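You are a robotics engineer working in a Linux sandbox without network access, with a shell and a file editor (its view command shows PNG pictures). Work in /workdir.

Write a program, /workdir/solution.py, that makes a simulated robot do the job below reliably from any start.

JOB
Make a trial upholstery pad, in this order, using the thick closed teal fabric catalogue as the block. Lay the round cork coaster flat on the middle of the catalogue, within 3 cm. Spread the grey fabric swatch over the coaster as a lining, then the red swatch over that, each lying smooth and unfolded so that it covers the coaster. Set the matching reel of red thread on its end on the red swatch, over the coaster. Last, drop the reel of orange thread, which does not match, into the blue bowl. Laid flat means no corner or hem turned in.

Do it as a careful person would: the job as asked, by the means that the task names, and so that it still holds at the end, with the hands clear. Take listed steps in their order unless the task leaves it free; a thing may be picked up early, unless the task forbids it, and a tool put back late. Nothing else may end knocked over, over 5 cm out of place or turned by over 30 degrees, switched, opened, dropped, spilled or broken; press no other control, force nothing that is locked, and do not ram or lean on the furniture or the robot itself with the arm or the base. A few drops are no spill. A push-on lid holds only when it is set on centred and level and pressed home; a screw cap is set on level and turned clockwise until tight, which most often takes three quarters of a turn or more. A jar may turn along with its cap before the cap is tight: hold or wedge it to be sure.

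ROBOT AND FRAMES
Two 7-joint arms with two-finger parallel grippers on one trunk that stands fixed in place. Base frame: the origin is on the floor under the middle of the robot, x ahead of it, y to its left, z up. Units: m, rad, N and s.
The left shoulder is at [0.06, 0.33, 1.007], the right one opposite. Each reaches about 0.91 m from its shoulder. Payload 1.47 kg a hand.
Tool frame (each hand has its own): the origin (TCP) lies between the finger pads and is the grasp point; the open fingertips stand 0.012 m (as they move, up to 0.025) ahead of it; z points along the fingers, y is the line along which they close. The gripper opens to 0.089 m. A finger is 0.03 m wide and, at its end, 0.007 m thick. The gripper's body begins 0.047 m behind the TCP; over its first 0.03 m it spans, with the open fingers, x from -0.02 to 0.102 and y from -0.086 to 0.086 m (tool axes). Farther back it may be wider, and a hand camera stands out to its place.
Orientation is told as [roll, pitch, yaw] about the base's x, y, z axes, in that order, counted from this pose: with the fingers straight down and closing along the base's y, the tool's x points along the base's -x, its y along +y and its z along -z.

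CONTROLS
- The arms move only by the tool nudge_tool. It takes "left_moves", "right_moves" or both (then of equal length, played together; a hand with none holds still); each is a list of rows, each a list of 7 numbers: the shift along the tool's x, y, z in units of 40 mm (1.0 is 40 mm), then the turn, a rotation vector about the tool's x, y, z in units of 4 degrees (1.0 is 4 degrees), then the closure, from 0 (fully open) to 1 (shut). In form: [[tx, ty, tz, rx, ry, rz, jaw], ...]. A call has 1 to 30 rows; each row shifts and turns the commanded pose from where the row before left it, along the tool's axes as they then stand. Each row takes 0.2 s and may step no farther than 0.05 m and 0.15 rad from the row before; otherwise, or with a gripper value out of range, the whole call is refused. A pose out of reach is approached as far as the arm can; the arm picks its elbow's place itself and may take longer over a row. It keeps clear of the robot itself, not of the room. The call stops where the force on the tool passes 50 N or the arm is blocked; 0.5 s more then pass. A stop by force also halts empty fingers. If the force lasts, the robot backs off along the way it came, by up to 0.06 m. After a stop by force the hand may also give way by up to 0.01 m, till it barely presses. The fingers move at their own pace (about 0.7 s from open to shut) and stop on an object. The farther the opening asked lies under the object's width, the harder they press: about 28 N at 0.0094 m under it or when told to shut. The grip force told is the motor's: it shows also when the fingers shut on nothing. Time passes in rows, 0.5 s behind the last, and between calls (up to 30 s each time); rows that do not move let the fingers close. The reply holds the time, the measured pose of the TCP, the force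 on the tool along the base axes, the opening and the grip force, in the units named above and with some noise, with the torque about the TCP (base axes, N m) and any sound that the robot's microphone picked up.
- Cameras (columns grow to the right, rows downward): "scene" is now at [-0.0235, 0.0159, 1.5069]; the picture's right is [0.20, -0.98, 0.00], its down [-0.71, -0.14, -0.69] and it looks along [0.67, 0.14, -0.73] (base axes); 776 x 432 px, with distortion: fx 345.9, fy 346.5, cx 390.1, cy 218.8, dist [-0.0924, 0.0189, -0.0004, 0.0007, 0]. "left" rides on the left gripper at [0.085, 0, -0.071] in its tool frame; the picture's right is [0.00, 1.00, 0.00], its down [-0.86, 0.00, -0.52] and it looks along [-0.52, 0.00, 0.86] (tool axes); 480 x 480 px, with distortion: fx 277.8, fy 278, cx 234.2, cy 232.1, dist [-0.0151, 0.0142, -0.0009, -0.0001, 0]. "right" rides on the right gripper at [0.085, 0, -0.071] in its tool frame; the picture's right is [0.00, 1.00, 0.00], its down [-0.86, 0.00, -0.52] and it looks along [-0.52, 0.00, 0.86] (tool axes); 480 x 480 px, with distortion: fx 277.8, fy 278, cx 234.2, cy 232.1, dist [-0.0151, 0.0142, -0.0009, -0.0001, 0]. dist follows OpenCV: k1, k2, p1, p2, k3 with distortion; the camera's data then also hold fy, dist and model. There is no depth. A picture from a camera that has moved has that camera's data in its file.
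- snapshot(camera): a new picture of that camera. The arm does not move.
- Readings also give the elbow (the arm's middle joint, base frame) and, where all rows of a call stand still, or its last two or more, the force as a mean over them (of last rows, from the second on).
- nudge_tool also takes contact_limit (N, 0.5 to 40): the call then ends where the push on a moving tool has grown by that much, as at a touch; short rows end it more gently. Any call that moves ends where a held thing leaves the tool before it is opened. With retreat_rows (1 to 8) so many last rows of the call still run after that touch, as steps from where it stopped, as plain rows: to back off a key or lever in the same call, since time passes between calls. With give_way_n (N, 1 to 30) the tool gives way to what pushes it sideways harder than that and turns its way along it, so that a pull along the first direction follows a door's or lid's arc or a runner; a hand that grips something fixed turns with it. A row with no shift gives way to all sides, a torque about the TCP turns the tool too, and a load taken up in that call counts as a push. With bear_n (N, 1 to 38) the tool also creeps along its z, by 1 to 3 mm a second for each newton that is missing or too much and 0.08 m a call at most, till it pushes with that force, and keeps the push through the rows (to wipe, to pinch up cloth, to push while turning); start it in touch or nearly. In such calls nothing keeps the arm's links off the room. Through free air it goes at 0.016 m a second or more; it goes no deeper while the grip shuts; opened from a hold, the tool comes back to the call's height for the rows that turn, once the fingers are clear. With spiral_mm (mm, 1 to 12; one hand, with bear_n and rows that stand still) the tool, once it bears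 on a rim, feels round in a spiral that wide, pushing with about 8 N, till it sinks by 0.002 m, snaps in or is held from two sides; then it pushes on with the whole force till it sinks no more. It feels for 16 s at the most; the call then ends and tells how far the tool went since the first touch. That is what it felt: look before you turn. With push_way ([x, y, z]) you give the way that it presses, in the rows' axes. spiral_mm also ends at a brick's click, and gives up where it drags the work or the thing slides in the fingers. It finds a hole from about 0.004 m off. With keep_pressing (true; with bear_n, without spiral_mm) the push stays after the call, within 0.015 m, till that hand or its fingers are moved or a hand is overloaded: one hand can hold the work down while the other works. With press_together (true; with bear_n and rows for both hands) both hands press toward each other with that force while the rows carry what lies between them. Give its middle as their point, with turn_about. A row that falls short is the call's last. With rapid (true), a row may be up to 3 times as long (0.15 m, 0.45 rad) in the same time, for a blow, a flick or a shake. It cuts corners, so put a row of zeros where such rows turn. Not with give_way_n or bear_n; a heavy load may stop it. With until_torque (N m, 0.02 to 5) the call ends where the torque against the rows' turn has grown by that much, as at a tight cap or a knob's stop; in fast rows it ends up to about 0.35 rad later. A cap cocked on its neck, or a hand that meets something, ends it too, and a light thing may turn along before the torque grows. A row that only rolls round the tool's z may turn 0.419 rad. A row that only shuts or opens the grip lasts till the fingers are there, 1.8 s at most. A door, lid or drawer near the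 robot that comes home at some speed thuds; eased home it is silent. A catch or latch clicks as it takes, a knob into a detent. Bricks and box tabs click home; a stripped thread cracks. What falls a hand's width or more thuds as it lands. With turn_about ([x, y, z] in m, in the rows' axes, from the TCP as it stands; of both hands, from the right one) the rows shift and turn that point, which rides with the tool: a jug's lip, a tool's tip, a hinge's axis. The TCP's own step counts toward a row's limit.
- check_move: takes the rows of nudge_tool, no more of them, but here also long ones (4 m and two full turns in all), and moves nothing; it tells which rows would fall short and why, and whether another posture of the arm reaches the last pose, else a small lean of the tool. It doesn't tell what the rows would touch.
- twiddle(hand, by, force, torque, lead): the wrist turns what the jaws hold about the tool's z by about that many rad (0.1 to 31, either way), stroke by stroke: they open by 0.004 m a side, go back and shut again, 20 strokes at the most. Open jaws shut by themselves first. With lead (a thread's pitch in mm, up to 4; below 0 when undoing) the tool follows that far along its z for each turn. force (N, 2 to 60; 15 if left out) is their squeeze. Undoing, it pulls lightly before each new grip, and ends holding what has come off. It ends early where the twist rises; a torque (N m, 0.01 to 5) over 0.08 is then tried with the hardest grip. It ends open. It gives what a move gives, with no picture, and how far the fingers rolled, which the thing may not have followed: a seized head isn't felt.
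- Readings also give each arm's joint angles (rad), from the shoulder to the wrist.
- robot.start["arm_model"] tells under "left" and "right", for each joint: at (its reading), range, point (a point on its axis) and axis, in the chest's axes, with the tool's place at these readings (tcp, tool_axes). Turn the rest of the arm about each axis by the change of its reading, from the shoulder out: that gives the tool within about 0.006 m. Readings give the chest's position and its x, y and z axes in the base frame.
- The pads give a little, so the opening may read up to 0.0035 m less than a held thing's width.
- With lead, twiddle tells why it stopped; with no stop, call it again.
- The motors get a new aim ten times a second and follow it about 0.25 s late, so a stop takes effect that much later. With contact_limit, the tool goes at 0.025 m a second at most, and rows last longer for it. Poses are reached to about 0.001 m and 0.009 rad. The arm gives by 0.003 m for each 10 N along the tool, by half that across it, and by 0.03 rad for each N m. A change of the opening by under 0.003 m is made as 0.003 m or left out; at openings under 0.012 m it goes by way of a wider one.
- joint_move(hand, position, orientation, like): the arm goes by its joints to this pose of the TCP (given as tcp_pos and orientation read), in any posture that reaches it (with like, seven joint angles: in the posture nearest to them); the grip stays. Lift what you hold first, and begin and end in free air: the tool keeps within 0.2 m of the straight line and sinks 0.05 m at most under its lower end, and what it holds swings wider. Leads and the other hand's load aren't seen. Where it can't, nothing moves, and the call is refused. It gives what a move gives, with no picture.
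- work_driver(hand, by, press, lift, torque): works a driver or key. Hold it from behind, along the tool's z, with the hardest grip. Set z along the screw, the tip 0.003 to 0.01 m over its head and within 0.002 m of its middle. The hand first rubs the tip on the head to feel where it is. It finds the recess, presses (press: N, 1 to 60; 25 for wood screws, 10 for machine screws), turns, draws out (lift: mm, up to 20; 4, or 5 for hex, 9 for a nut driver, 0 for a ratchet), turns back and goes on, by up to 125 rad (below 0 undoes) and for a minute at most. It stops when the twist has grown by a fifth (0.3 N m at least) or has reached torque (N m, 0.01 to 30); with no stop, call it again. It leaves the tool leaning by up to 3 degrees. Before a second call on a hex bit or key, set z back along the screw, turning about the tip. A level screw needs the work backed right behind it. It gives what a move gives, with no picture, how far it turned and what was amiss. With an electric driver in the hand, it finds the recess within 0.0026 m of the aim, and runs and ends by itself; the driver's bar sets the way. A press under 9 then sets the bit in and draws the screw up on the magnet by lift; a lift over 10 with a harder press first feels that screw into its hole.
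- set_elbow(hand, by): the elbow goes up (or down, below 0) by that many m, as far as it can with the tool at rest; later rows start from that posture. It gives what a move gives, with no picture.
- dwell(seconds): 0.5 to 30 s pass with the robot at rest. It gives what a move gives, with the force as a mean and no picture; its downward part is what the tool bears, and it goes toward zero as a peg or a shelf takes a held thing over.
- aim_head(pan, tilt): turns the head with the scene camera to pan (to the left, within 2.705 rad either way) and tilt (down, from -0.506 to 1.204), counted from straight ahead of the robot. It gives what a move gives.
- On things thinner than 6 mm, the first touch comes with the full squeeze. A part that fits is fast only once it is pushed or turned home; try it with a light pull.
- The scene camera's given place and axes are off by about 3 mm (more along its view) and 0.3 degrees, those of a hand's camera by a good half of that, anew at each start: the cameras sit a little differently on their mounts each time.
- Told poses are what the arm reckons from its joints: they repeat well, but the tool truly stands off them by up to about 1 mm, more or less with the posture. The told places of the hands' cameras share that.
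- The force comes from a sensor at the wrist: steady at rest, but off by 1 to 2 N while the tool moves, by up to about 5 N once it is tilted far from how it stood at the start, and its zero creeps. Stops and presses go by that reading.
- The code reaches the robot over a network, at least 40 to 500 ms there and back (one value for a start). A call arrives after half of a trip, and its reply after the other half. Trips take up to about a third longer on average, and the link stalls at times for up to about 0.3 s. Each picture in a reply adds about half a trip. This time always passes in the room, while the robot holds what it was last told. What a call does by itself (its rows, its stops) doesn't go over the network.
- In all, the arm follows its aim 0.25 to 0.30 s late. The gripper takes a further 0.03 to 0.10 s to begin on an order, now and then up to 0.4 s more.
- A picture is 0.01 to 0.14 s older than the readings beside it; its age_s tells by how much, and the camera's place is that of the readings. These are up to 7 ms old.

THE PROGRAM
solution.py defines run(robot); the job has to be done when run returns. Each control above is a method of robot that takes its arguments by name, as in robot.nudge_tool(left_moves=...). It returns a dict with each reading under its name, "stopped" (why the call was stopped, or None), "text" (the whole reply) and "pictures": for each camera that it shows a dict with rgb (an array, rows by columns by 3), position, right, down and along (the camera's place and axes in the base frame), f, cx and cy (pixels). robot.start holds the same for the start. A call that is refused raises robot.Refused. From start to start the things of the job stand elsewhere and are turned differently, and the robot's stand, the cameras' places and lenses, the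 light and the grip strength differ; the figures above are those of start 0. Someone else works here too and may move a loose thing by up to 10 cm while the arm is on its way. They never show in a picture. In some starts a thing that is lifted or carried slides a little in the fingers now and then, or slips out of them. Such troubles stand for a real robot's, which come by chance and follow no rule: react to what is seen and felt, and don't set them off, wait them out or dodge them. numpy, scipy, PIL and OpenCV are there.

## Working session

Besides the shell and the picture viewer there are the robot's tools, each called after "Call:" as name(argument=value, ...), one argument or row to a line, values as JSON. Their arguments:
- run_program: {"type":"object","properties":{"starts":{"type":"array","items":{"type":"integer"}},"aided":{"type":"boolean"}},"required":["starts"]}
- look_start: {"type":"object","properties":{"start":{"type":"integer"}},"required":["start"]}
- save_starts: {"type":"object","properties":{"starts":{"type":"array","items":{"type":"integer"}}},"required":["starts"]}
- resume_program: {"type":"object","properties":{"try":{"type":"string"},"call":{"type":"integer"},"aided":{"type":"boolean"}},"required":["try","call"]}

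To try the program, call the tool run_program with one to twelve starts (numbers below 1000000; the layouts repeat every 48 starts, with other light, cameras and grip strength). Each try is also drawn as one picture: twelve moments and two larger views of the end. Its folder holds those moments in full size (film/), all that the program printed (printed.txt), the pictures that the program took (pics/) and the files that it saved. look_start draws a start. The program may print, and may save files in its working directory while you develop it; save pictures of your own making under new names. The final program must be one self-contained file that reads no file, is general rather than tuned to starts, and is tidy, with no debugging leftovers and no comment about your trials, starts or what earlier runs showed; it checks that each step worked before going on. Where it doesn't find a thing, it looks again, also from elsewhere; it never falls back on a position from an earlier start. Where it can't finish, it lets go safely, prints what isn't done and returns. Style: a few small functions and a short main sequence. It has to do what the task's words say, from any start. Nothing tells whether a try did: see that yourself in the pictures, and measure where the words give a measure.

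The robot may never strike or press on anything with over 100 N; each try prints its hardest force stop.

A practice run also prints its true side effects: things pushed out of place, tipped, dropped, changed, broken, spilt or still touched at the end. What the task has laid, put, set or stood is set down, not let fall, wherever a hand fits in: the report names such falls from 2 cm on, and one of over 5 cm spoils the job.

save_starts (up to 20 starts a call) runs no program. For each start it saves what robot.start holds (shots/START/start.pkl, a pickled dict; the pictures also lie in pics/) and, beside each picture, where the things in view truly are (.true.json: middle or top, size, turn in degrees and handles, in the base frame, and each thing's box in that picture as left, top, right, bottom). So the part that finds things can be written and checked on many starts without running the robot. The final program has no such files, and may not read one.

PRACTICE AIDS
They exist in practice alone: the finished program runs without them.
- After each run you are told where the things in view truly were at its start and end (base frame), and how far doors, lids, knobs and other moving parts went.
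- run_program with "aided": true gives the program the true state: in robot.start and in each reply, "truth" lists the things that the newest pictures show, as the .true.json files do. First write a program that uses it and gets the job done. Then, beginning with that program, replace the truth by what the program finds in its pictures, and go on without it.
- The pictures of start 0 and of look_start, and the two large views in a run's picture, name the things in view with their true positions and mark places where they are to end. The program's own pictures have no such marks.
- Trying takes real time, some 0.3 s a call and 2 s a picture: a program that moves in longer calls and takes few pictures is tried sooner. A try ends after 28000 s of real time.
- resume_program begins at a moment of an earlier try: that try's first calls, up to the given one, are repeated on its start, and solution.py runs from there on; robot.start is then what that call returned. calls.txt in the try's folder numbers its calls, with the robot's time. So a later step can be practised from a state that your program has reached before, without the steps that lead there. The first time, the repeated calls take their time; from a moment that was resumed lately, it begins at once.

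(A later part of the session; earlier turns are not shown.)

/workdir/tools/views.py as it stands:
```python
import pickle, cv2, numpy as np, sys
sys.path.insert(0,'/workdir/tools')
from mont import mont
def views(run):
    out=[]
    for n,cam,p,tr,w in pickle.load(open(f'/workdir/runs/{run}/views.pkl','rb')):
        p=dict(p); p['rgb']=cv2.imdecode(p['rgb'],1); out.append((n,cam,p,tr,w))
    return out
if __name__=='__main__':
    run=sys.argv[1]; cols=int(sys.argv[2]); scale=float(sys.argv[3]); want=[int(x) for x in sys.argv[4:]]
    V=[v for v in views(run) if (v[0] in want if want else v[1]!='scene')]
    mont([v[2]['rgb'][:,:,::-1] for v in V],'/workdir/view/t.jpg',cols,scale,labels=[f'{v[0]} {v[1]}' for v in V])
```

```bash
cd /workdir && cat src/f_cloth.py src/g_reels.py src/h_main.py
```

```text
# ---------------------------------------------------------------- the swatches

PINCH_OPENING = 0.027
PINCH_OFFSET = 0.04                 # from the swatch's middle towards one hem
PINCH_LEAN = rad(35)
PINCH_FORCE = 8.0
SPRING_BACK = 0.006                 # the opening pleat pushes the swatch back by this much
# The fingertips' way when draping: along the pull from the goal's middle, and above it.
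DRAPE = [(-0.065, 0.15), (-0.065, 0.12), (-0.045, 0.095), (-0.0125, 0.0735), (0.014, 0.047), (0.03, 0.023), (0.037, 0.006)]

# A hand at the hem that lies along way from the middle, leaning to one side of that way.
Pinch = namedtuple("Pinch", "arm side middle way")


def pinch_pose(pinch, along=PINCH_OFFSET, above=0.0):
    axes = aim(pinch.way - pinch.side * np.pi / 2, PINCH_LEAN)
    return tips_at(pinch.middle + along * heading(pinch.way) + above * UP, axes, 0.0)


def find_hem(view, thing, near, way):
    """Where a swatch's middle would be, told only by the hem that lies along way from it."""
    half = thing.patches[0]._replace(outline=lambda x, y: np.where(x > 0.015, SQUARE(x, y), np.inf))
    return view.find(thing._replace(patches=[half]), near, 0.05, way)


def lies_open(view, thing, swatch):
    """Whether a swatch reaches into all four corners of its square, as a flat one does."""
    x, y = grid(0.1, 0.001)
    colour, _ = view.plan(view.layer(thing.patches[0].colour), swatch.at + 0.002 * UP, 0.1, 0.001)
    along = [x * np.cos(way) + y * np.sin(way) for way in swatch.turn + QUARTERS]
    cloth = blur(colour * (np.max(along, axis=0) < SWATCH / 2), 2) > 0.45
    return all(cloth[along[k] + along[k - 1] > SWATCH - 0.02].any() for k in range(4))


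def ease_of_taking(bench, pinch):
    on_book = [CATALOGUE] if pinch.middle[2] > TABLE else []
    return bench.merit(pinch.arm, [pinch_pose(pinch), pinch_pose(pinch, 0.0, 0.15)], PINCH_OPENING, on_book)


def choose_pinches(bench, arms, thing, hems, goal):
    """How to take a swatch by one of its hems, and how to lay it square with the catalogue."""
    def taking(pinch):
        spot = pinch.middle + PINCH_OFFSET * heading(pinch.way)
        on_an_edge = abs(bench.outside(CATALOGUE, spot)) < 0.025
        on_both = thing is GREY and bench.over(RED, spot, 0.02)
        return ease_of_taking(bench, pinch) - on_an_edge - on_both

    def laying(pinch):
        poses = [pinch_pose(pinch, *DRAPE[i]) for i in (1, -1)]
        return bench.merit(pinch.arm, poses, PINCH_OPENING, [CATALOGUE])

    plans = []
    for arm, side, hem in product(arms, (1, -1), hems):
        take = Pinch(arm, side, hem.at, hem.turn)
        lay = max((Pinch(arm, side, goal, way) for way in bench.seen[CATALOGUE.name].turn + QUARTERS), key=laying)
        plans.append((taking(take) + laying(lay) + 0.3 * hem.score, take, lay))
    return max(plans, key=lambda plan: plan[0])[1:]


def reach_for_hem(pinch):
    arm, clear = pinch.arm, TABLE + BOOK_H + 0.018 - pinch.middle[2]
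    arm.move((*pinch_pose(pinch, above=clear + 0.05), PINCH_OPENING), pinch_pose(pinch, above=clear))
    arm.press_evenly(clear + 0.012, PINCH_FORCE)


def pinch_up(pinch):
    """Pinch a pleat and lift until the swatch hangs free."""
    arm = pinch.arm
    arm.bear_down(PINCH_FORCE, *[(arm.pos, arm.axes, 0.0)] * 4)
    if arm.width < 0.0014:
        raise Setback("too little cloth was pinched")
    arm.move(pinch_pose(pinch, -0.01, 0.15), step=0.02)


def drape(pinch):
    """Land the free hem first and draw the swatch out over the pinch's middle."""
    pinch.arm.move(pinch_pose(pinch, *DRAPE[0]), step=0.02)
    pinch.arm.move(*[pinch_pose(pinch, *point) for point in DRAPE[1:]], step=0.01)


def drape_over_coaster(bench, thing, pinch):
    """Drape, and peel the swatch off again as long as it lies askew. Returns whether it lies well."""
    arm = pinch.arm
    arm.move(pinch_pose(pinch, *DRAPE[0]), step=0.02)
    correction = bench.glance(CATALOGUE, arm)
    goal = bench.ground(pinch.middle + correction) + SPRING_BACK * heading(pinch.way)
    for tolerance in 0.005, 0.006, 0.008, 0.011:
        pinch = pinch._replace(middle=pinch.middle + correction)
        drape(pinch)
        lying = find_hem(arm.view(unseen=0.5), thing._replace(turns=30, least_score=0.5), goal, pinch.way + np.pi)
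        if lying and gap(lying.at, goal) < tolerance:
            return True
        arm.move(*[pinch_pose(pinch, *point) for point in DRAPE[::-1]], step=0.015)
        if not lying:
            break
        correction = goal - lying.at
    return False


def release_and_pat(arm):
    """Let the pleat go and press it flat."""
    place = arm.pos
    arm.move(*[(place, arm.axes, opening) for opening in (0.013, 0.02, 0.03, 0.04)])
    arm.shift(0.03 * UP, step=0.02)
    arm.grip(0)
    arm.move((place + 0.009 * UP, arm.axes))
    arm.touch_down(0.03, force=4.0)
    arm.move((arm.pos + 0.02 * UP, arm.axes), (arm.pos + 0.1 * UP, arm.axes, OPEN))


def four_hems(swatch):
    return [swatch._replace(turn=swatch.turn + quarter) for quarter in QUARTERS]


def true_hems(view, thing, swatch):
    """The hems of a swatch that is not flat, without the one opposite the clearest, which may be a fold."""
    hems = [find_hem(view, thing, hem.at, hem.turn) or hem._replace(score=0.0) for hem in four_hems(swatch)]
    clearest = np.argmax([hem.score for hem in hems])
    return [hems[clearest - k] for k in (0, 1, 3)]


def layer_below(thing):
    """The step that comes before spreading this swatch, and what it lays."""
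    return (lay_coaster, COASTER) if thing is GREY else (spread, GREY)


def choose_jutting_pinch(bench, arm, thing, swatch):
    """A pinch that has both fingertips on the swatch where it juts out over the layer below."""
    view, cell = bench.latest_view, 0.002
    x, y = grid(0.11, cell)
    points = swatch.at + np.dstack([x, y, 0 * x])
    cloth = blur(view.plan(view.layer(thing.patches[0].colour), swatch.at, 0.11, cell)[0], 1) > 0.5
    cloth &= bench.outside(thing, points) < 0
    beyond_book = bench.outside(CATALOGUE, points)
    room = np.min([cell * cv2.distanceTransform(np.uint8(cloth), cv2.DIST_L2, 3),
                   bench.outside(layer_below(thing)[1], points), np.maximum(-beyond_book, beyond_book - 0.025)], axis=0)
    plans = []
    for azimuth in AZIMUTHS:
        finger = np.round((PINCH_OPENING / 2 + 0.003) / cell * heading(azimuth + np.pi / 2)[:2]).astype(int)
        fit = np.min([np.roll(room, k * finger, (0, 1)) for k in (-1, 0, 1)], axis=0)
        spot = bench.ground(points.reshape(-1, 3)[fit.argmax()])
        way = bearing(spot - swatch.at)
        pinch = Pinch(arm, wrap(way - azimuth) / (np.pi / 2), spot - PINCH_OFFSET * heading(way), way)
        plans.append((5 * min(fit.max(), 0.015) + ease_of_taking(bench, pinch), pinch))
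    return max(plans, key=lambda plan: plan[0])[1]


def put_back(bench, thing, pinch):
    """Lay the held swatch in its old place, and see that the layer below has stayed."""
    pinch = pinch._replace(middle=bench.first_seen[thing.name].at)
    drape(pinch)
    release_and_pat(pinch.arm)
    bench.expect(thing, pinch.middle)
    persist(bench, *layer_below(thing))


def spread(bench, thing):
    """Lay a swatch flat over the coaster. One that lies badly there goes back to its old place first."""
    bench.where(thing)
    arm = choose_pinches(bench, bench.arms, thing, four_hems(bench.seen[thing.name]), bench.where(COASTER))[0].arm
    goal = bench.pad(arm)
    swatch = bench.locate(thing._replace(least_score=0.3), arm)
    flat = lies_open(bench.latest_view, thing, swatch)
    centred = bench.over(thing, goal, -COASTER_R - (0.002 if thing is GREY else 0.0))
    if flat and centred and bench.latest_view.share("cork", goal, COASTER_R) < 0.02:
        return True
    if bench.over(layer_below(thing)[1], swatch.at, SWATCH / 2):
        take, lay = choose_jutting_pinch(bench, arm, thing, swatch), None
        reach_for_hem(take)
    else:
        level = flat and abs(bench.outside(CATALOGUE, swatch.at)) > 0.06
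        hems = four_hems(swatch) if level else true_hems(bench.latest_view, thing, swatch)
        take, lay = choose_pinches(bench, [arm], thing, hems, goal)
        reach_for_hem(take)
        if level and bench.glance(thing, arm).any():
            raise Setback(f"the {thing.name} has been moved")
    pinch_up(take)
    if lay and drape_over_coaster(bench, thing, lay):
        release_and_pat(arm)
        bench.expect(thing, goal)
    else:
        put_back(bench, thing, take)
    return False


# ---------------------------------------------------------------- the reels

REEL_OPENING = 0.048
REEL_GRIP = 0.036                   # height of the grasp point over a reel's foot

# A way to take a reel. span lies between the jaws; the reel is to be set down on foot, with top
# pointing up and the hand at one of the twists.
Grip = namedtuple("Grip", "point axes span opening foot top twists", defaults=[UP, AZIMUTHS])


def ease(bench, arm, reel, pos, axes, opening=REEL_OPENING):
    """The merit of a pose at a reel; the hand should keep away from the tall things in the swatches' row."""
    hand = pos + outline_of_hand(opening) @ axes.T
    beyond = ((hand - bench.first_seen[RED.name].at) @ heading(bench.ahead)).max() + 0.1
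    return bench.merit(arm, [(pos, axes), (pos + 0.08 * UP, axes)], opening, [reel]) - 0.4 * max(beyond, 0)


def best_axes(bench, arm, reel, foot, lean, twists=AZIMUTHS):
    """The easiest way to have the hand at a standing reel, and its merit."""
    options = [aim(arm.outward(foot) + twist, lean) for twist in twists]
    merits = [ease(bench, arm, reel, foot + REEL_GRIP * UP, axes) for axes in options]
    return options[np.argmax(merits)], max(merits)


def choose_reel_grip(bench, reel, goal):
    """The arm and the hand's axes that suit both taking a standing reel and bringing it to the goal."""
    plans = []
    for arm, (rank, lean) in product(bench.arms, enumerate(rad([40, 30, 15]))):
        take, easy = best_axes(bench, arm, reel, bench.where(reel), lean)
        easy += best_axes(bench, arm, reel, goal, lean)[1]
        plans.append((easy - 0.01 * rank - 0.03 * gap(bench.where(reel), arm.shoulder), arm, take))
    return max(plans, key=lambda plan: plan[0])[1:]


def grasp(arm, grip):
    """Come down over a reel and shut on it. Returns the grip as made."""
    arm.move((grip.point + 0.04 * UP, grip.axes, grip.opening))
    if arm.move((grip.point, grip.axes), step=0.005, contact_limit=3):
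        arm.shift(0.003 * UP)
    if arm.pos[2] < grip.point[2] + 0.015:
        arm.grip(grip.span + 0.004)
        arm.grip(0)
    if not arm.holds(grip.span):
        raise Setback("the reel was missed")
    return grip._replace(point=arm.pos)


def upper_end(bench, arm, reel, lying):
    """Look at the near or the far end of a toppled reel. Returns the direction of the end that has the hole."""
    azimuth = arm.outward(lying.at) + wrap(lying.turn - arm.outward(lying.at), np.pi)
    looks = []
    for end, lean in (-heading(azimuth), rad(35)), (heading(azimuth), rad(20)):
        axes = aim(azimuth, lean)
        looks.append((end, lying.at + 0.14 * end + 0.22 * UP - axes @ CAMERA, axes))
    end, *pose = max(looks, key=lambda look: ease(bench, arm, reel, *look[1:]))
    arm.move(*arm.sweep((arm.pos + 0.03 * UP, arm.axes), pose))
    view = arm.view()
    hole, _ = view.plan(view.layer("spot"), lying.at + REEL_R * UP + REEL_H / 2 * end, 0.004, 0.001)
    return end if hole.max() > 0.5 else -end


def lying_grips(lying, top):
    """Ways to take a toppled reel that is to be stood up with top upward, if that is given.

    From far aslant, a quarter turn of the hand does that. From above, by its ends or by one flange,
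    the hand needs less room, but the reel stays lying; it is then laid across the arm's way."""
    def pose(way, lean, ahead):
        return lying.at + 0.027 * UP + ahead * heading(way), aim(way, rad(lean))

    for quarter, (lean, ahead) in product(range(4), [(0, 0.009), (0, -0.009), (25, 0.003), (25, -0.014), (50, -0.004)]):
        span, twists = (REEL_H, [0.0]) if quarter % 2 else (2 * REEL_R, rad([-80, 80]))
        yield Grip(*pose(lying.turn + QUARTERS[quarter], lean, ahead), span, span + 0.014, lying.at, UP,
                   AZIMUTHS if top is None else twists)
    if top is not None:
        for aslant in pose(bearing(-top), 55, -0.012), pose(bearing(top), -30, 0.01):
            yield Grip(*aslant, 2 * REEL_R, 2 * REEL_R + 0.014, lying.at + REEL_R * UP - REEL_H / 2 * top, top)


def take_toppled_reel(bench, arm, reel, lying):
    """Use the grip that has the most room, best one that stands the reel up, but a different one after a miss."""
    def kind(grip):
        return grip.span, grip.top[2], *np.sign(grip.axes[:, 2].round(1))

    def merit(grip):
        detour = grip.top[2] * (0.12 if bench.over(COASTER, lying.at, -0.03) else 0.035)
        return ease(bench, arm, reel, grip.point, grip.axes, grip.opening) - detour - 0.04 * bench.misses.count(kind(grip))

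    grip = max(lying_grips(lying, upper_end(bench, arm, reel, lying) if reel is RED_REEL else None), key=merit)
    bench.misses.append(kind(grip))
    arm.move(*arm.sweep((arm.pos + 0.02 * UP, arm.axes), (grip.point + 0.11 * UP, grip.axes)))
    grip = grasp(arm, grip)
    bench.misses.clear()
    return grip


def take_reel(bench, arm, reel, end, axes):
    """Grip a reel, aiming by its upper end. Returns the grip, or None if it is not where it was."""
    foot = bench.footing(bench.where(reel))
    bench.bring(arm, foot)
    hover = foot + (REEL_GRIP + 0.06) * UP - 0.04 * axes[:, 2]
    arm.move((at_height(hover, 0.95) - 0.03 * axes[:, 2], axes, REEL_OPENING), (hover, axes))
    view = arm.view()
    standing = view.find(end, foot, 0.035)
    if standing:
        bench.seen[reel.name] = standing
        return grasp(arm, Grip(standing.at + REEL_GRIP * UP, axes, 2 * REEL_R, REEL_OPENING, standing.at))
    del bench.seen[reel.name]
    lying = bench.note(view, reel.toppled, foot, 0.1)
    if lying and not view.find(end, lying.at, 0.02):
        return take_toppled_reel(bench, arm, reel, lying)
    return None


def carry_reel(bench, arm, reel, goal, grip):
    """Bring the reel's foot to just above the goal, over the things on the way."""
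    foot, top = grip.axes.T @ (grip.foot - grip.point), grip.axes.T @ grip.top
    axes, _ = best_axes(bench, arm, reel, goal, np.arctan2(top[0], -top[2]), grip.twists)
    end = goal - axes @ foot
    outline = np.vstack([outline_of_hand(arm.width), foot])
    for height in max(end[2], arm.pos[2]) + np.arange(0.018, 0.15, 0.02):
        way = arm.sweep((at_height(arm.pos, height), arm.axes), (at_height(end, height), axes))
        points = [pos + outline @ turned.T for _, (pos, turned, _) in arm.rows(way, 0.04) if pos[2] > height - 1e-6]
        if bench.clearance(np.vstack(points), [reel]) > 0.015:
            break
    arm.move(*way, (end + 0.018 * UP, axes), step=0.015)


def stand_reel(bench, reel):
    """Stand the red reel on the pad."""
    arm, axes = choose_reel_grip(bench, reel, bench.footing(bench.where(COASTER)))
    goal = bench.footing(bench.pad(arm))
    standing = bench.latest_view.find(RED_END, goal, 0.02)
    if standing:
        bench.seen[reel.name] = standing
        return True
    grip = take_reel(bench, arm, reel, RED_END, axes)
    if grip:
        carry_reel(bench, arm, reel, goal, grip)
        moved = bench.glance(CATALOGUE, arm)
        arm.shift(moved, step=0.015)
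        arm.touch_down(0.035)
        bench.expect(reel, goal + moved)
        arm.let_go()
    return False


def in_bowl(view, bowl):
    """Whether something of the warm colours of the orange reel shows through the bowl's mouth."""
    return view.share("warm", bowl + BOWL_H * UP, BOWL_R - 0.012) > 0.022


def drop_reel(bench, reel):
    """Lower the orange reel into the bowl's mouth and let it go."""
    arm, axes = choose_reel_grip(bench, reel, bench.where(BOWL) + BOWL_H * UP)
    bowl = bench.locate(BOWL, arm).at
    if in_bowl(bench.latest_view, bowl):
        return True
    grip = take_reel(bench, arm, reel, ORANGE_END, axes)
    if grip:
        carry_reel(bench, arm, reel, bowl + BOWL_H * UP, grip)
        arm.shift(bench.glance(BOWL, arm), step=0.015)
        arm.touch_down(arm.pos[2] - (TABLE + BOWL_H - 0.055 + arm.width + 0.035 * arm.axes[2, 0]))
        bench.expect(reel, arm.pos)
        arm.let_go()
    return False


# ---------------------------------------------------------------- the job

# Each step looks first and returns True if it sees its work done; else it does one round of work.
STEPS = [("lay the coaster on the catalogue", lay_coaster, COASTER),
         ("spread the grey swatch", spread, GREY),
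         ("spread the red swatch", spread, RED),
         ("stand the red reel on the pad", stand_reel, RED_REEL),
         ("drop the orange reel into the bowl", drop_reel, ORANGE_REEL)]


def persist(bench, step, thing):
    for _ in range(16):
        try:
            if step(bench, thing):
                return
        except (Setback, bench.robot.Refused):
            bench.free_hands(thing)
    raise Trouble(f"the {thing.name} does not come to its place")


def run(robot):
    bench, to_do = Bench(robot), list(STEPS)
    try:
        bench.scan(bench.survey([CATALOGUE, COASTER, GREY, RED, RED_REEL, ORANGE_REEL, BOWL]))
        while to_do:
            persist(bench, *to_do[0][1:])
            del to_do[0]
    except (Trouble, Setback, robot.Refused) as trouble:
        print(f"Stopped: {trouble}. Not done: {'; '.join(name for name, *_ in to_do)}.")
    for arm in bench.arms:
        with suppress(Setback, robot.Refused):
            bench.park(arm)
```

```bash
cd /workdir && cat build.sh && cat dev/harness.py && cat tools/verdict.sh tools/story.sh tools/inj.sh && cat tools/ed.py && cat tools/openck.py && cat /tmp/o7.py; ls runs | tail -8; ls tools dev
```

```text
#!/bin/bash
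# build.sh dev [extra.py] | final
cd /workdir
if [ "$1" = dev ]; then cat src/*.py $2 dev/harness.py > solution.py; else cat src/*.py > solution.py; fi
python3 -c "import ast;ast.parse(open('solution.py').read())"


# ======== development harness (not part of the final program)
import json as _json, pickle as _pickle, time as _time, traceback as _tb
np.set_printoptions(precision=3, suppress=True, linewidth=200)
_run = run
_LOG = open('log.txt', 'w')
_state = {'truth': [], 't': 0, 'n': 0, 'views': []}
def _log(*a):
    print(f"[{_state['n']:3d} {_state['t']:6.1f}]", *a, file=_LOG); _LOG.flush()
_NAMES = {'catalogue': 'fabric catalogue', 'coaster': 'coaster', 'grey swatch': 'fabric swatch', 'red swatch': 'fabric swatch', 'bowl': 'slop bowl',
          'red reel': 'thread spool', 'orange reel': 'thread spool', "reel's hole": 'thread spool'}
class _Spy:
    def __init__(s, robot): s._r = robot; s.start = robot.start; s.Refused = robot.Refused
    def __getattr__(s, name):
        def call(**kw):
            _state['n'] += 1
            try: r = getattr(s._r, name)(**kw)
            except s.Refused as e:
                _log('REFUSED', name, str(e)[:300]); raise
            _state['t'] = r.get('t', _state['t'])
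            if name == 'snapshot':
                _state['truth'] = r.get('truth', [])
                p = dict(r['pictures'][kw['camera']]); p['rgb'] = cv2.imencode('.png', p['rgb'])[1]
                _state['views'].append((_state['n'], kw['camera'], p, _state['truth'], r.get(kw['camera'] + '_width')))
            extra = [l for l in r['text'].split('\n') if not l.startswith(('t:', 'left_', 'right_', 'chest', 'head pan', 'taken', 'left joints', 'right joints')) and 'changed by as much' not in l]
            side = kw.get('hand') or ('left' if 'left_moves' in kw else 'right' if 'right_moves' in kw else None)
            if side:
                opt = {k: v for k, v in kw.items() if k in ('contact_limit', 'bear_n')}
                if opt or _state.get('phase') == 'reach_for_hem': opt['T'] = np.array(r[side + '_ft_torque'])
                _log(' ', name[:5], side[0], np.array(r[side + '_tcp_pos']), 'w', r[side + '_width'], 'F', np.round(r[side + '_contact_force'], 1), 'q', np.round(r[side + '_joint angles'], 1), 'el', round(r[side + '_elbow'][2], 2), opt or '', ('!! ' + ' | '.join(extra)[:260]) if extra else '')
            return r
        return call
_find = View.find
def _spy_find(self, thing, near, reach, facing=0.0):
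    f = _find(self, thing._replace(least_score=0), near, reach, facing)
    ts = [t for t in _state['truth'] if t['name'] == _NAMES.get(thing.name) and 'centre' in t]
    note = ''
    if ts:
        t = min(ts, key=lambda t: gap(t['centre'], f.at))
        note = f"err {np.round((f.at - t['centre'])[:2] * 1000)} " + ' '.join(f'{k}={t[k]}' for k in ('centre', 'tilt', 'lies_open', 'top_z') if k in t)
    _log('SEE', thing.name, f'{f.score:.2f}', 'ok' if f.score >= thing.least_score else 'NO', f.at, f'{np.degrees(f.turn):.0f}', note)
    return f if f.score >= thing.least_score else None
View.find = _spy_find
def _trace(name):
    fn = globals()[name]
    def wrapped(*a, **k):
        _log('>>', name, a[2].name if name == 'persist' else ''); _state['phase'] = name
        outer = _state.get('step')
        if name == 'persist': _state['step'] = a[2].name
        try: out = fn(*a, **k)
        except (Setback, Trouble) as e:
            _log('<< RAISED', name, repr(e)); raise
        if name == 'persist': _state['step'] = outer
        if name == 'grasp': _log('<< grip lean', round(np.degrees(attitude(out.axes)[1])), 'twist', round(np.degrees(a[0].twist(out.point, out.axes))), 'w', a[0].width, 'top', out.top)
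        if isinstance(out, (bool, np.bool_)): _log('<<', name, out)
        return out
    globals()[name] = wrapped
for _n in ('reach_for_hem push_coaster drag_coaster scoop_coaster set_coaster_down pinch_up drape drape_over_coaster release_and_pat lies_open peel_off put_back take_reel take_toppled_reel upper_end grasp carry_reel persist' + ' ' + globals().get('_EXTRA', '')).split():
    if _n in globals(): _trace(_n)
def _verdict(robot):
    robot.aim_head(pan=robot.start['head pan, tilt'][0], tilt=0.85); robot.snapshot(camera='scene')
    T = _state['truth']; P = lambda t: np.array(t.get('centre', t.get('top')))
    last = lambda name: [t for v in _state['views'] for t in v[3] if t['name'] == name][-1]
    book, co, bowl = P(last('fabric catalogue')), P(last('coaster')), P(last('slop bowl'))
    out = f'coaster {gap(book, co) * 1000:.0f}'; ok = gap(book, co) < 0.025
    sw = sorted((t for t in T if t['name'] == 'fabric swatch' and gap(P(t), co) < 0.07), key=lambda t: P(t)[2]); ok &= len(sw) == 2
    for t in sw:
        c = np.array(t['own_corners'])[:, :2]; e = np.roll(c, -1, 0) - c; d = co[:2] - c
        m = (abs(e[:, 0] * d[:, 1] - e[:, 1] * d[:, 0]) / norm(e, axis=1)).min() - 0.05
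        out += f" | margin {m * 1000:.0f} open {t['lies_open']} top {t['top_z']}"; ok &= m > 0 and t['lies_open'] > 0.97
    sp = [t for t in T if t['name'] == 'thread spool'] + [t for v in _state['views'][-2:-1] for t in v[3] if t['name'] == 'thread spool']
    r = min(sp, key=lambda t: gap(P(t), co)); o = min(sp, key=lambda t: gap(P(t), bowl))
    out += f" | reel {gap(P(r), co) * 1000:.0f} tilt {r['tilt']} | bowl {gap(P(o), bowl) * 1000:.0f}"; ok &= gap(P(r), co) < 0.025 and r['tilt'] < 5 and gap(P(o), bowl) < 0.05
    text = open('log.txt').read()
    _log('VERDICT', 'GOOD' if ok else 'BAD', out, '| setbacks', text.count('RAISED'), 'slips', text.count('): the held thing left the tool; the commanded pose is now the measured one\')'), 'drapes', text.count('>> drape '), 'pinches', text.count('>> pinch_up'))
def run(robot):
    try: globals().get('_experiment', _run)(_Spy(robot))
    except Exception:
        _log(_tb.format_exc()); print(_tb.format_exc()[-600:])
    try: _verdict(_Spy(robot))
    except Exception: _log(_tb.format_exc())
    _pickle.dump(_state['views'], open('views.pkl', 'wb'))
#!/bin/bash
for p in "$@"; do for d in /workdir/runs/$p*; do echo "$(basename $d) $(grep VERDICT $d/log.txt)"; grep 'RAISED\|injected\|REFUSED\|Traceback\|drape_over_coaster False\|lies_open False\|drag_' $d/log.txt | cut -c1-130 | sed 's/^/      /'; done; done
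#!/bin/bash
# story.sh RUN [from-call] [lines]
grep "SEE\|>>\|<<\|!!\|VERD" /workdir/runs/$1/log.txt | grep -v "SEE catal\|>> lies_open" | uniq | awk -v f=${2:-0} '{n=substr($0,2,3)+0; if(n>=f) print}' | sed -E 's/^\[ *([0-9]+) +[0-9.]+\]/\1/; s/ F \[.*!!/ !!/; s/centre=//; s/lies_open=/o/; s/top_z=/t/' | cut -c1-135 | head -${3:-60}
#!/bin/bash
# inj.sh SEED COUNT things
cd /workdir
python3 - "$@" <<'P' > /tmp/inj.py
import sys
A={'c':('coaster',['scoop_coaster']),'g':('grey swatch',['pinch_up','drape_over_coaster','drape']),'r':('red swatch',['pinch_up','drape_over_coaster','drape']),'R':('red reel',['carry_reel']),'O':('orange reel',['carry_reel'])}
print(f"\n_SEED, _COUNT, _SLIPS = {sys.argv[1]}, {sys.argv[2]}, {dict(A[k] for k in sys.argv[3])}")
print(open('/workdir/dev/inject.py').read())
P
./build.sh dev /tmp/inj.py
def sub(path, old, new, count=1):
    s=open(path).read(); assert old in s, (path, old); open(path,'w').write(s.replace(old,new,count))
def between(path, a, b=None):
    s=open(path).read(); i=s.index(a); return s[i:s.index(b,i) if b else None]
A,ARM,SEE,B,C,F,G,M=['/workdir/src/'+n+'.py' for n in 'a_base b_arm c_see d_bench e_coaster f_cloth g_reels h_main'.split()]
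H='/workdir/dev/harness.py'
import sys; sys.path.insert(0,'/workdir/tools')
from lib import *
import pickle
def cases(pats):
    for run in runs(*pats):
        try: L=log(run); V={v[0]:v for v in views(run)}
        except Exception as e: continue
        prev=None
        for l in L:
            m=re.match(r'\[\s*(\d+) .*SEE (grey|red) swatch ([\d.]+) ok \[\s*([-\d.]+)\s+([-\d.]+)\s+([-\d.]+)\s*\] (-?\d+) .*lies_open=([\d.]+)',l)
            if m: prev=m
            k=re.match(r'\[\s*(\d+) .*<< lies_open (\w+)',l)
            if k and prev and int(prev[1])==int(k[1]):
                n=int(k[1]); yield run,n,V[n],prev[2],np.array([float(prev[i]) for i in (4,5,6)]),np.radians(float(prev[7])),float(prev[8]),k[2]
if __name__=='__main__':
    C=list(cases(sys.argv[1:])); pickle.dump(C,open('/tmp/opencases.pkl','wb')); print(len(C))
import sys; sys.path.insert(0,'/workdir/tools')
from lib import *
import pickle
C=pickle.load(open('/tmp/opencases.pkl','rb'))
vals=[]
for run,n,v,col,at,turn,o,res in C:
    view=S.View(v[2],0.0888)
    th=S.RED if col=='red' else S.GREY
    ok=S.lies_open(view,th,S.Sighting(at,turn,1))
    cs=[t for t in v[3] if t['name']=='coaster']
    bk=[t for t in v[3] if t['name']=='fabric catalogue']
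    sh=None
    if at[2]>0.76 and bk:
        g=np.array((cs or bk)[0].get('centre',(cs or bk)[0].get('top'))); g[2]=0.784
        if S.gap(g,at)<0.03: sh=round(float(view.share('cork',g,0.05)),3); vals.append(sh)
    if str(ok)!=res or (sh or 0)>0.003: print(run,n,col,o,res,'->',ok,sh)
print(len(vals),np.percentile(vals,[50,90,95,100]))
029_start46
029_start65
030_start38
031_start38
032_start38
033_start38
034_start38
035_start38
dev:
collect.py
e1.py
e2.py
e3.py
e4.py
e5.py
e6.py
e7.py
e8.py
harness.py
inject.py
lib.py
x1.py
x2.py
x3.py
x4.py
x5.py
x6.py
x7.py
x8.py

tools:
bias.py
cam.py
data.py
drapes.py
ed.py
endt.py
evalsee.py
hem.py
inj.sh
lib.py
mont.py
openck.py
pick.py
plancheck.py
stats.py
stats2.py
stats3.py
story.sh
tint.py
top.py
truth.py
verdict.sh
views.py
```

```bash
cd /workdir && for r in 031 032 033 034 035; do echo == $r; awk '/>> reach_for_hem/{f=1} />> pinch_up/{f=2} f==1&&/bear_n|contact_limit/{print} f==2&&/bear_n/{print; f=0}' runs/${r}_start38/log.txt | sed -E 's/ q \[.*\] el [0-9.]+//; s/array//; s/!!.*//' | cut -c1-170 | head -30; done; cat tools/lib.py
```

```text
== 031
== 032
== 033
[ 12  180.2]   nudge l [ 0.564 -0.106  0.815] w 0.0269 F [ 0.9 -0.1  0.9] {'contact_limit': 2.0, 'T': ([ 0.04,  0.16, -0.06])} 
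[ 13  182.2]   nudge l [ 0.565 -0.107  0.814] w 0.0272 F [ 1.1 -0.2  7.1] {'bear_n': 8.0, 'T': ([ 0.  ,  0.05, -0.06])} 
[ 15  185.2]   nudge l [ 0.564 -0.107  0.81 ] w 0.0281 F [ 1.1 -0.3  6.2] {'bear_n': 8.0, 'T': ([ 0.  ,  0.12, -0.06])} 
[ 16  188.4]   nudge l [ 0.563 -0.107  0.808] w 0.0 F [ 0.3 -0.4  6.2] {'bear_n': 8.0, 'T': ([-0.04,  0.17, -0.05])} 
[ 24  201.8]   nudge l [ 0.634 -0.099  0.816] w 0.0269 F [0.9 0.1 0.9] {'contact_limit': 2.0, 'T': ([ 0.  ,  0.12, -0.04])} 
[ 25  203.8]   nudge l [ 0.636 -0.099  0.815] w 0.0269 F [0.8 0.1 8.3] {'bear_n': 8.0, 'T': ([-0.01,  0.12, -0.05])} 
[ 27  211.9]   nudge l [ 0.636 -0.099  0.815] w 0.0027 F [0.8 0.1 8.3] {'bear_n': 8.0, 'T': ([-0.01,  0.14, -0.04])} 
== 034
[ 12  179.7]   nudge l [ 0.557 -0.07   0.809] w 0.0272 F [0.2 1.1 0.7] {'contact_limit': 2.0, 'T': ([-0.11,  0.11, -0.09])} 
[ 13  181.7]   nudge l [ 0.558 -0.07   0.809] w 0.0272 F [-1.4  1.8  7.7] {'bear_n': 8.0, 'T': ([-0.03,  0.12, -0.07])} 
[ 14  189.2]   nudge l [ 0.559 -0.07   0.809] w 0.0024 F [0.1 2.  7.4] {'bear_n': 8.0, 'T': ([-0.03,  0.12, -0.07])} 
[ 37  233.1]   nudge l [0.797 0.108 0.782] w 0.0264 F [-0.3  0.6  0.7] {'contact_limit': 2.0, 'T': ([-0.03,  0.03, -0.04])} 
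[ 38  235.1]   nudge l [0.798 0.108 0.782] w 0.0269 F [-1.3  1.6  8. ] {'bear_n': 8.0, 'T': ([ 0.12,  0.06, -0.02])} 
[ 40  238.1]   nudge l [0.798 0.107 0.781] w 0.0269 F [-1.   0.6  7.7] {'bear_n': 8.0, 'T': ([-0.11,  0.08, -0.05])} 
[ 42  241.1]   nudge l [0.798 0.108 0.781] w 0.0269 F [-1.1  0.9  7.7] {'bear_n': 8.0, 'T': ([ 0.  ,  0.06, -0.05])} 
[ 44  244.1]   nudge l [0.798 0.107 0.781] w 0.0269 F [-0.8  0.8  8. ] {'bear_n': 8.0, 'T': ([-0.08,  0.11, -0.08])} 
[ 46  247.0]   nudge l [0.798 0.107 0.781] w 0.0264 F [-1.1  0.8  8. ] {'bear_n': 8.0, 'T': ([-0.06,  0.09, -0.06])} 
[ 48  251.1]   nudge l [0.8   0.109 0.781] w 0.0024 F [-0.9  1.6  7.8] {'bear_n': 8.0, 'T': ([ 0.03,  0.07, -0.02])} 
== 035
[ 14  249.9]   nudge l [ 0.631 -0.17   0.81 ] w 0.0272 F [0.8 0.1 0.6] {'contact_limit': 2.0, 'T': ([ 0.01,  0.15, -0.04])} 
[ 15  251.9]   nudge l [ 0.632 -0.17   0.809] w 0.0272 F [-1.2  1.5  8.4] {'bear_n': 8.0, 'T': ([ 0.  ,  0.2 , -0.04])} 
[ 17  254.8]   nudge l [ 0.633 -0.17   0.809] w 0.0272 F [-1.   1.5  8.2] {'bear_n': 8.0, 'T': ([-0.01,  0.22, -0.06])} 
[ 19  257.8]   nudge l [ 0.633 -0.17   0.809] w 0.0272 F [-0.1  1.1  8. ] {'bear_n': 8.0, 'T': ([ 0.02,  0.09, -0.03])} 
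[ 21  260.7]   nudge l [ 0.633 -0.17   0.809] w 0.0272 F [0.1 1.  7.8] {'bear_n': 8.0, 'T': ([ 0.02,  0.11, -0.04])} 
[ 23  263.7]   nudge l [ 0.633 -0.171  0.809] w 0.0272 F [-1.1  1.5  8.2] {'bear_n': 8.0, 'T': ([-0.01,  0.2 , -0.04])} 
[ 25  268.3]   nudge l [ 0.633 -0.171  0.809] w 0.0015 F [0.2 0.7 7.6] {'bear_n': 8.0, 'T': ([-0.05,  0.14, -0.04])} 
[ 48  315.3]   nudge l [0.794 0.072 0.781] w 0.0269 F [-0.6  0.4  0.6] {'contact_limit': 2.0, 'T': ([-0.04, -0.03, -0.05])} 
[ 49  317.3]   nudge l [0.795 0.07  0.781] w 0.0272 F [-1.9  1.   7.8] {'bear_n': 8.0, 'T': ([-0.05, -0.05, -0.08])} 
[ 50  320.9]   nudge l [0.796 0.07  0.781] w 0.002 F [-1.2  0.   8.5] {'bear_n': 8.0, 'T': ([-0.06,  0.01, -0.05])} 
[ 72  363.7]   nudge l [ 0.673 -0.102  0.811] w 0.0272 F [-0.3  0.7  0.8] {'contact_limit': 2.0, 'T': ([-0.05,  0.01, -0.05])} 
[ 73  365.7]   nudge l [ 0.673 -0.102  0.81 ] w 0.0272 F [-1.1  1.1  7.7] {'bear_n': 8.0, 'T': ([ 0.06,  0.01, -0.04])} 
[ 75  368.9]   nudge l [ 0.673 -0.102  0.81 ] w 0.0272 F [-1.7  0.9  7.8] {'bear_n': 8.0, 'T': ([ 0.02,  0.03, -0.04])} 
[ 77  371.9]   nudge l [ 0.673 -0.102  0.81 ] w 0.0272 F [-2.   1.3  7.9] {'bear_n': 8.0, 'T': ([ 0.01,  0.02, -0.05])} 
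[ 79  374.8]   nudge l [ 0.673 -0.102  0.81 ] w 0.0272 F [-1.4  0.7  7.9] {'bear_n': 8.0, 'T': ([-0.04,  0.03, -0.03])} 
[ 80  382.4]   nudge l [ 0.675 -0.101  0.81 ] w 0.008 F [-0.3  1.2  7.8] {'bear_n': 8.0, 'T': ([ 0.02, -0.05, -0.04])} 
[ 99  419.9]   nudge l [0.78  0.11  0.783] w 0.0272 F [0.  0.8 0.9] {'contact_limit': 2.0, 'T': ([-0.08,  0.03, -0.07])} 
[100  421.8]   nudge l [0.78  0.11  0.782] w 0.0275 F [-1.7  2.   7.8] {'bear_n': 8.0, 'T': ([ 0.03,  0.05, -0.05])} 
[102  424.8]   nudge l [0.78  0.11  0.782] w 0.0272 F [-1.6  1.5  8.4] {'bear_n': 8.0, 'T': ([-0.02,  0.03, -0.04])} 
[104  427.8]   nudge l [0.781 0.11  0.782] w 0.0269 F [-0.7  0.4  7.2] {'bear_n': 8.0, 'T': ([-0.09,  0.03, -0.05])} 
[105  435.4]   nudge l [0.782 0.111 0.782] w 0.0068 F [-0.5  2.2  7.9] {'bear_n': 8.0, 'T': ([ 0.03, -0.06, -0.03])} 
[127  481.1]   nudge l [ 0.65  -0.153  0.81 ] w 0.0272 F [0.2 0.4 0.5] {'contact_limit': 2.0, 'T': ([-0.02,  0.08,  0.  ])} 
[128  483.2]   nudge l [ 0.651 -0.153  0.809] w 0.0272 F [-1.1  1.4  7.9] {'bear_n': 8.0, 'T': ([-0.02,  0.18, -0.03])} 
[129  490.8]   nudge l [ 0.651 -0.154  0.809] w 0.0027 F [-0.2  0.5  7.4] {'bear_n': 8.0, 'T': ([-0.06,  0.09, -0.01])} 
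[148  531.0]   nudge l [0.794 0.115 0.782] w 0.0272 F [0.  0.5 0.7] {'contact_limit': 2.0, 'T': ([-0.05,  0.07, -0.04])} 
[149  532.9]   nudge l [0.795 0.116 0.782] w 0.0275 F [-1.4  1.1  8.1] {'bear_n': 8.0, 'T': ([ 0.08,  0.04, -0.01])} 
[151  535.9]   nudge l [0.795 0.115 0.782] w 0.0272 F [-1.1  0.5  7.8] {'bear_n': 8.0, 'T': ([-0.07,  0.08, -0.05])} 
[152  539.5]   nudge l [0.796 0.116 0.781] w 0.0024 F [0.9 1.5 7.5] {'bear_n': 8.0, 'T': ([-0.06,  0.03, -0.07])} 
[174  584.7]   nudge l [ 0.656 -0.148  0.81 ] w 0.0272 F [0.1 0.8 0.3] {'contact_limit': 2.0, 'T': ([-0.1 ,  0.03, -0.05])} 
[175  586.7]   nudge l [ 0.657 -0.148  0.809] w 0.0272 F [-1.6  1.7  8.1] {'bear_n': 8.0, 'T': ([-0.07,  0.1 , -0.04])} 
import sys,glob,re; sys.path.insert(0,'/workdir/tools')
from views import *
import types
S=types.ModuleType('S'); exec(''.join(open(f).read() for f in sorted(glob.glob('/workdir/src/*.py'))),S.__dict__)
np.set_printoptions(precision=3,suppress=True,linewidth=200)
def log(run): return open(f'/workdir/runs/{run}/log.txt').read().split('\n')
def runs(*pats): return [d.split('/')[-1] for p in pats for d in sorted(glob.glob(f'/workdir/runs/{p}*'))]
def width_at(L,n):
    w=0.0888
    for l in L:
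        m=re.match(r'\[\s*(\d+) .* w ([\d.]+) F',l)
        if m and int(m[1])<n: w=float(m[2])
    return w
def phase_at(L,n):
    ph=''
    for l in L:
        m=re.match(r'\[\s*(\d+) .*>> (\w+)',l)
        if m and int(m[1])<n: ph=m[2]
    return ph
def truth(V,n,name):
    for v in sorted(V,key=lambda v:abs(v[0]-n)):
        ts=[t for t in v[3] if t['name']==name and 'centre' in t]
        if ts: return ts
```

```bash
cd /workdir && cat dev/x7.py; cat tools/drapes.py; cat /tmp/d3.py; python3 /tmp/d3.py | tail -40
```

```text
def _experiment(robot):
    arm = Arm(robot, 'left')
    def info(tag):
        r = robot.dwell(seconds=0.5); arm.read(r)
        F, T = np.array(r['left_contact_force']), np.array(r['left_ft_torque'])
        _log('INFO', tag, 'roll', round(arm.true_axes[2, 1], 4), 'F', arm.true_axes.T @ F, 'T', arm.true_axes.T @ T, 'w', arm.width)
    spots = [(0.796, 0.089), (0.761, 0.089), (0.831, 0.089), (0.796, 0.009), (0.761, 0.009), (0.831, 0.009)]
    for spot, roll in zip(spots, _ROLLS):
        pinch = Pinch(arm, 1, at_height(spot, TABLE), rad(92))
        tilt = lambda pose: (pose[0], Rotation.from_rotvec(roll * heading(attitude(pose[1])[0])).as_matrix() @ pose[1])
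        arm.move((*tilt(pinch_pose(pinch, above=0.05)), PINCH_OPENING), tilt(pinch_pose(pinch, above=0.015)))
        info(f'free {roll}')
        arm.touch_down(0.03)
        arm.bear_down(8.0)
        info('pressed')
        arm.bear_down(8.0, *[(arm.pos, arm.axes, 0.0)] * 4)
        info('shut')
        arm.shift(0.01 * UP); info('lifted'); arm.view()
        arm.shift(-0.005 * UP)
        release_and_pat(arm)
def _verdict(robot): pass
import sys; sys.path.insert(0,'/workdir/tools')
from lib import *
import pickle
def cases(pats):
    for run in runs(*pats):
        try: L=log(run); V={v[0]:v for v in views(run)}
        except Exception as e: continue
        ph=None; k=0
        for l in L:
            if '>> drape_over_coaster' in l: ph='d'; k=0
            elif '>> release' in l or '>> put_back' in l or 'RAISED' in l: ph=None
            m=re.match(r'\[\s*(\d+) .*SEE (grey|red) swatch ([\d.]+) (?:ok|NO) \[\s*([-\d.]+)\s+([-\d.]+)\s+([-\d.]+)\s*\] (-?\d+) .*centre=\[(.*)\] lies_open=([\d.]+) top_z=([\d.]+)',l)
            if m and ph:
                k+=1; n=int(m[1]); yield run,n,V[n],m[2],float(m[3]),np.array([float(m[i]) for i in (4,5,6)]),np.radians(float(m[7])),float(m[9]),float(m[10]),k
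if __name__=='__main__':
    C=list(cases(sys.argv[1:])); pickle.dump(C,open('/tmp/drapes.pkl','wb')); print(len(C))
    for col in 'grey','red':
        print(col,' '.join(f'{c[4]:.2f}/{c[7]:.2f}' for c in sorted(C,key=lambda c:c[4]) if c[3]==col and c[0]!='029_start38'))
import sys; sys.path.insert(0,'/workdir/tools')
from lib import *
import pickle
C=pickle.load(open('/tmp/drapes.pkl','rb'))
out=[]
for run,n,v,col,score,at,turn,o,top,k in C:
    if k!=1 or (run=='029_start38' and n>60): continue
    L=log(run)
    i=max(j for j,l in enumerate(L) if '>> pinch_up' in l and int(l[1:4])<n)
    nud=[re.match(r'\[\s*(\d+) .*nudge (\w) \[(.*?)\] w ([\d.]+) F \[(.*?)\]',l) for l in L[i-4:i+12]]
    nud=[m for m in nud if m]; n0=int(L[i][1:4])
    before=[m for m in nud if int(m[1])<=n0][-1]; after=[m for m in nud if int(m[1])>n0]
    cam=v[2]; sw=[t for t in v[3] if t['name']=='fabric swatch' and 'own_corners' in t]
    t=min(sw,key=lambda t:abs(t['lies_open']-o)+S.gap(t['centre'],at)); c=np.array(t['own_corners'])
    # free hem: two corners farthest from the tcp
    tcp=np.array([float(x) for x in [m for m in after if int(m[1])<n][-1][3].split()])
    d=S.gap(c,tcp); a,b=c[np.argsort(d)[-2:]]
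    rot=np.degrees(S.wrap(S.bearing(a-b)-S.bearing(cam['right']),np.pi)-0); rot=(rot+180)%180-90
    z0=float(before[3].split()[2]); z1=float(after[0][3].split()[2])
    out.append((abs(rot),f"{run} {n} {col} {after[0][2]} rot {rot:5.0f} o {o} z {z0} {z1} F {after[0][5]} w {[m[4] for m in after[:4]]}"))
for r in sorted(out)[::-1][:28]: print(r[1])
print('...')
for r in sorted(out)[:14]: print(r[1])
print(len(out))
023_start9 57 grey l rot    28 o 0.96 z 0.781 0.78 F -0.8  1.6  8.2 w ['0.0016', '0.0016', '0.0016', '0.0016']
027_start25 59 grey l rot    28 o 0.97 z 0.781 0.78 F -0.5  1.6  8.2 w ['0.002', '0.0016', '0.0016', '0.0016']
028_start34 294 red r rot    23 o 1.0 z 0.78 0.78 F -0.4 -0.8  8.1 w ['0.0024', '0.0021', '0.0021', '0.0021']
028_start34 208 red r rot    22 o 1.0 z 0.78 0.779 F -0.1 -0.8  8.3 w ['0.0024', '0.0024', '0.0024', '0.0024']
023_start8 64 grey l rot    22 o 0.92 z 0.78 0.78 F -2.6  2.7  7.3 w ['0.0019', '0.0019', '0.0019', '0.0019']
028_start34 379 grey r rot    15 o 0.9 z 0.814 0.813 F -0.8  0.6  7.9 w ['0.0028', '0.0028', '0.0028', '0.0028']
029_start40 57 grey l rot    14 o 0.91 z 0.78 0.78 F 0.8 0.4 7.4 w ['0.0019', '0.0016', '0.0016', '0.0016']
025_start22 120 red l rot    14 o 0.86 z 0.809 0.809 F  0.3 -0.2  7.8 w ['0.0028', '0.0023', '0.0023', '0.0023']
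027_start24 92 red r rot    13 o 1.0 z 0.781 0.78 F -0.3 -0.7  7.7 w ['0.0022', '0.0022', '0.0022', '0.0022']
029_start41 60 grey r rot    12 o 0.92 z 0.782 0.782 F -0.6 -1.5  8.  w ['0.0024', '0.0019', '0.0019', '0.0019']
027_start24 62 grey r rot    12 o 0.92 z 0.781 0.781 F  0.7 -0.6  7.6 w ['0.0022', '0.0022', '0.0022', '0.0022']
023_start8 95 red r rot    12 o 0.96 z 0.781 0.78 F  0.2 -1.8  7.2 w ['0.0019', '0.0019', '0.0019', '0.0019']
023_start1 57 grey l rot   -11 o 0.87 z 0.78 0.78 F -0.4  0.2  7.1 w ['0.0019', '0.0019', '0.0019', '0.0019']
029_start46 86 red r rot    11 o 0.96 z 0.782 0.781 F -0.8 -0.7  7.6 w ['0.002', '0.002', '0.0017', '0.0017']
025_start11 142 red r rot    11 o 0.9 z 0.779 0.778 F -1.  -1.1  8.  w ['0.0023', '0.0023', '0.0023', '0.0023']
029_start36 85 red r rot    11 o 0.96 z 0.781 0.78 F -1.5 -1.6  7.8 w ['0.0019', '0.0019', '0.0019', '0.0019']
020_start3 57 grey l rot    10 o 0.97 z 0.92 0.826 F  0.4 -0.3  0.8 w ['0.0267', '0.0267', '0.0017', '0.0017']
026_start22 39 red l rot    10 o 0.89 z 0.78 0.78 F -1.1  0.2  7.5 w ['0.0021', '0.0021', '0.0021', '0.0021']
028_start30 234 red r rot    10 o 0.85 z 0.781 0.781 F  0.6 -0.3  7.5 w ['0.0023', '0.0023', '0.0023', '0.0023']
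020_start7 87 red r rot    10 o 0.9 z 0.92 0.825 F -0.1  0.8  0.4 w ['0.0267', '0.0267', '0.0023', '0.0023']
027_start27 57 grey l rot    -9 o 0.88 z 0.78 0.781 F -0.1 -0.3  7.9 w ['0.0023', '0.002', '0.002', '0.002']
029_start42 99 grey l rot    -9 o 0.94 z 0.781 0.78 F 0.1 0.8 8.  w ['0.0036', '0.0025', '0.0025', '0.0025']
029_start65 65 grey l rot     9 o 0.95 z 0.78 0.779 F -0.2 -0.8  7.1 w ['0.0016', '0.0016', '0.0016', '0.0016']
020_start20 105 red r rot     8 o 0.95 z 0.92 0.825 F  0.   0.3 -0.2 w ['0.0271', '0.0271', '0.0021', '0.0021']
...
025_start11 102 grey r rot     0 o 0.85 z 0.807 0.807 F 0.1 0.3 7.6 w ['0.0029', '0.0023', '0.0023', '0.0023']
027_start26 56 grey l rot     0 o 0.9 z 0.78 0.78 F 1.2 0.5 7.8 w ['0.0025', '0.0025', '0.0025', '0.0025']
029_start37 57 grey l rot     0 o 0.96 z 0.78 0.78 F  1.7 -0.4  8.  w ['0.002', '0.002', '0.002', '0.002']
029_start43 90 red r rot    -0 o 0.94 z 0.781 0.78 F  0.6 -0.7  7.9 w ['0.002', '0.002', '0.002', '0.002']
029_start42 130 red r rot    -0 o 0.91 z 0.78 0.78 F -1.1  0.2  8.3 w ['0.0021', '0.0021', '0.0021', '0.0021']
029_start36 56 grey l rot     1 o 0.91 z 0.781 0.781 F 0.  1.  7.8 w ['0.0033', '0.0022', '0.0022', '0.0022']
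028_start34 406 red r rot     1 o 0.86 z 0.78 0.779 F 0.1 0.5 7.6 w ['0.0024', '0.0021', '0.0021', '0.0021']
020_start3 87 red r rot     1 o 0.92 z 0.919 0.825 F  0.6 -0.4 -0.9 w ['0.0267', '0.0267', '0.0067', '0.002']
028_start32 199 grey r rot    -1 o 0.87 z 0.815 0.814 F -0.2 -0.4  7.9 w ['0.002', '0.002', '0.002', '0.002']
023_start4 59 grey r rot     1 o 0.95 z 0.781 0.78 F -0.7 -1.2  8.3 w ['0.0016', '0.0016', '0.0016', '0.0016']
023_start31 108 red r rot    -1 o 1.0 z 0.781 0.78 F -0.6 -1.1  8.  w ['0.0026', '0.002', '0.002', '0.002']
027_start16 57 grey l rot     2 o 0.92 z 0.78 0.78 F 0.  1.2 8.  w ['0.0023', '0.0023', '0.0023', '0.0023']
023_start31 139 red l rot    -2 o 1.0 z 0.815 0.814 F -0.7  0.6  6.6 w ['0.0023', '0.0023', '0.0023', '0.0023']
029_start40 88 red r rot     2 o 0.94 z 0.782 0.781 F  1.1 -0.5  7.9 w ['0.0019', '0.0019', '0.0019', '0.0019']
75
```

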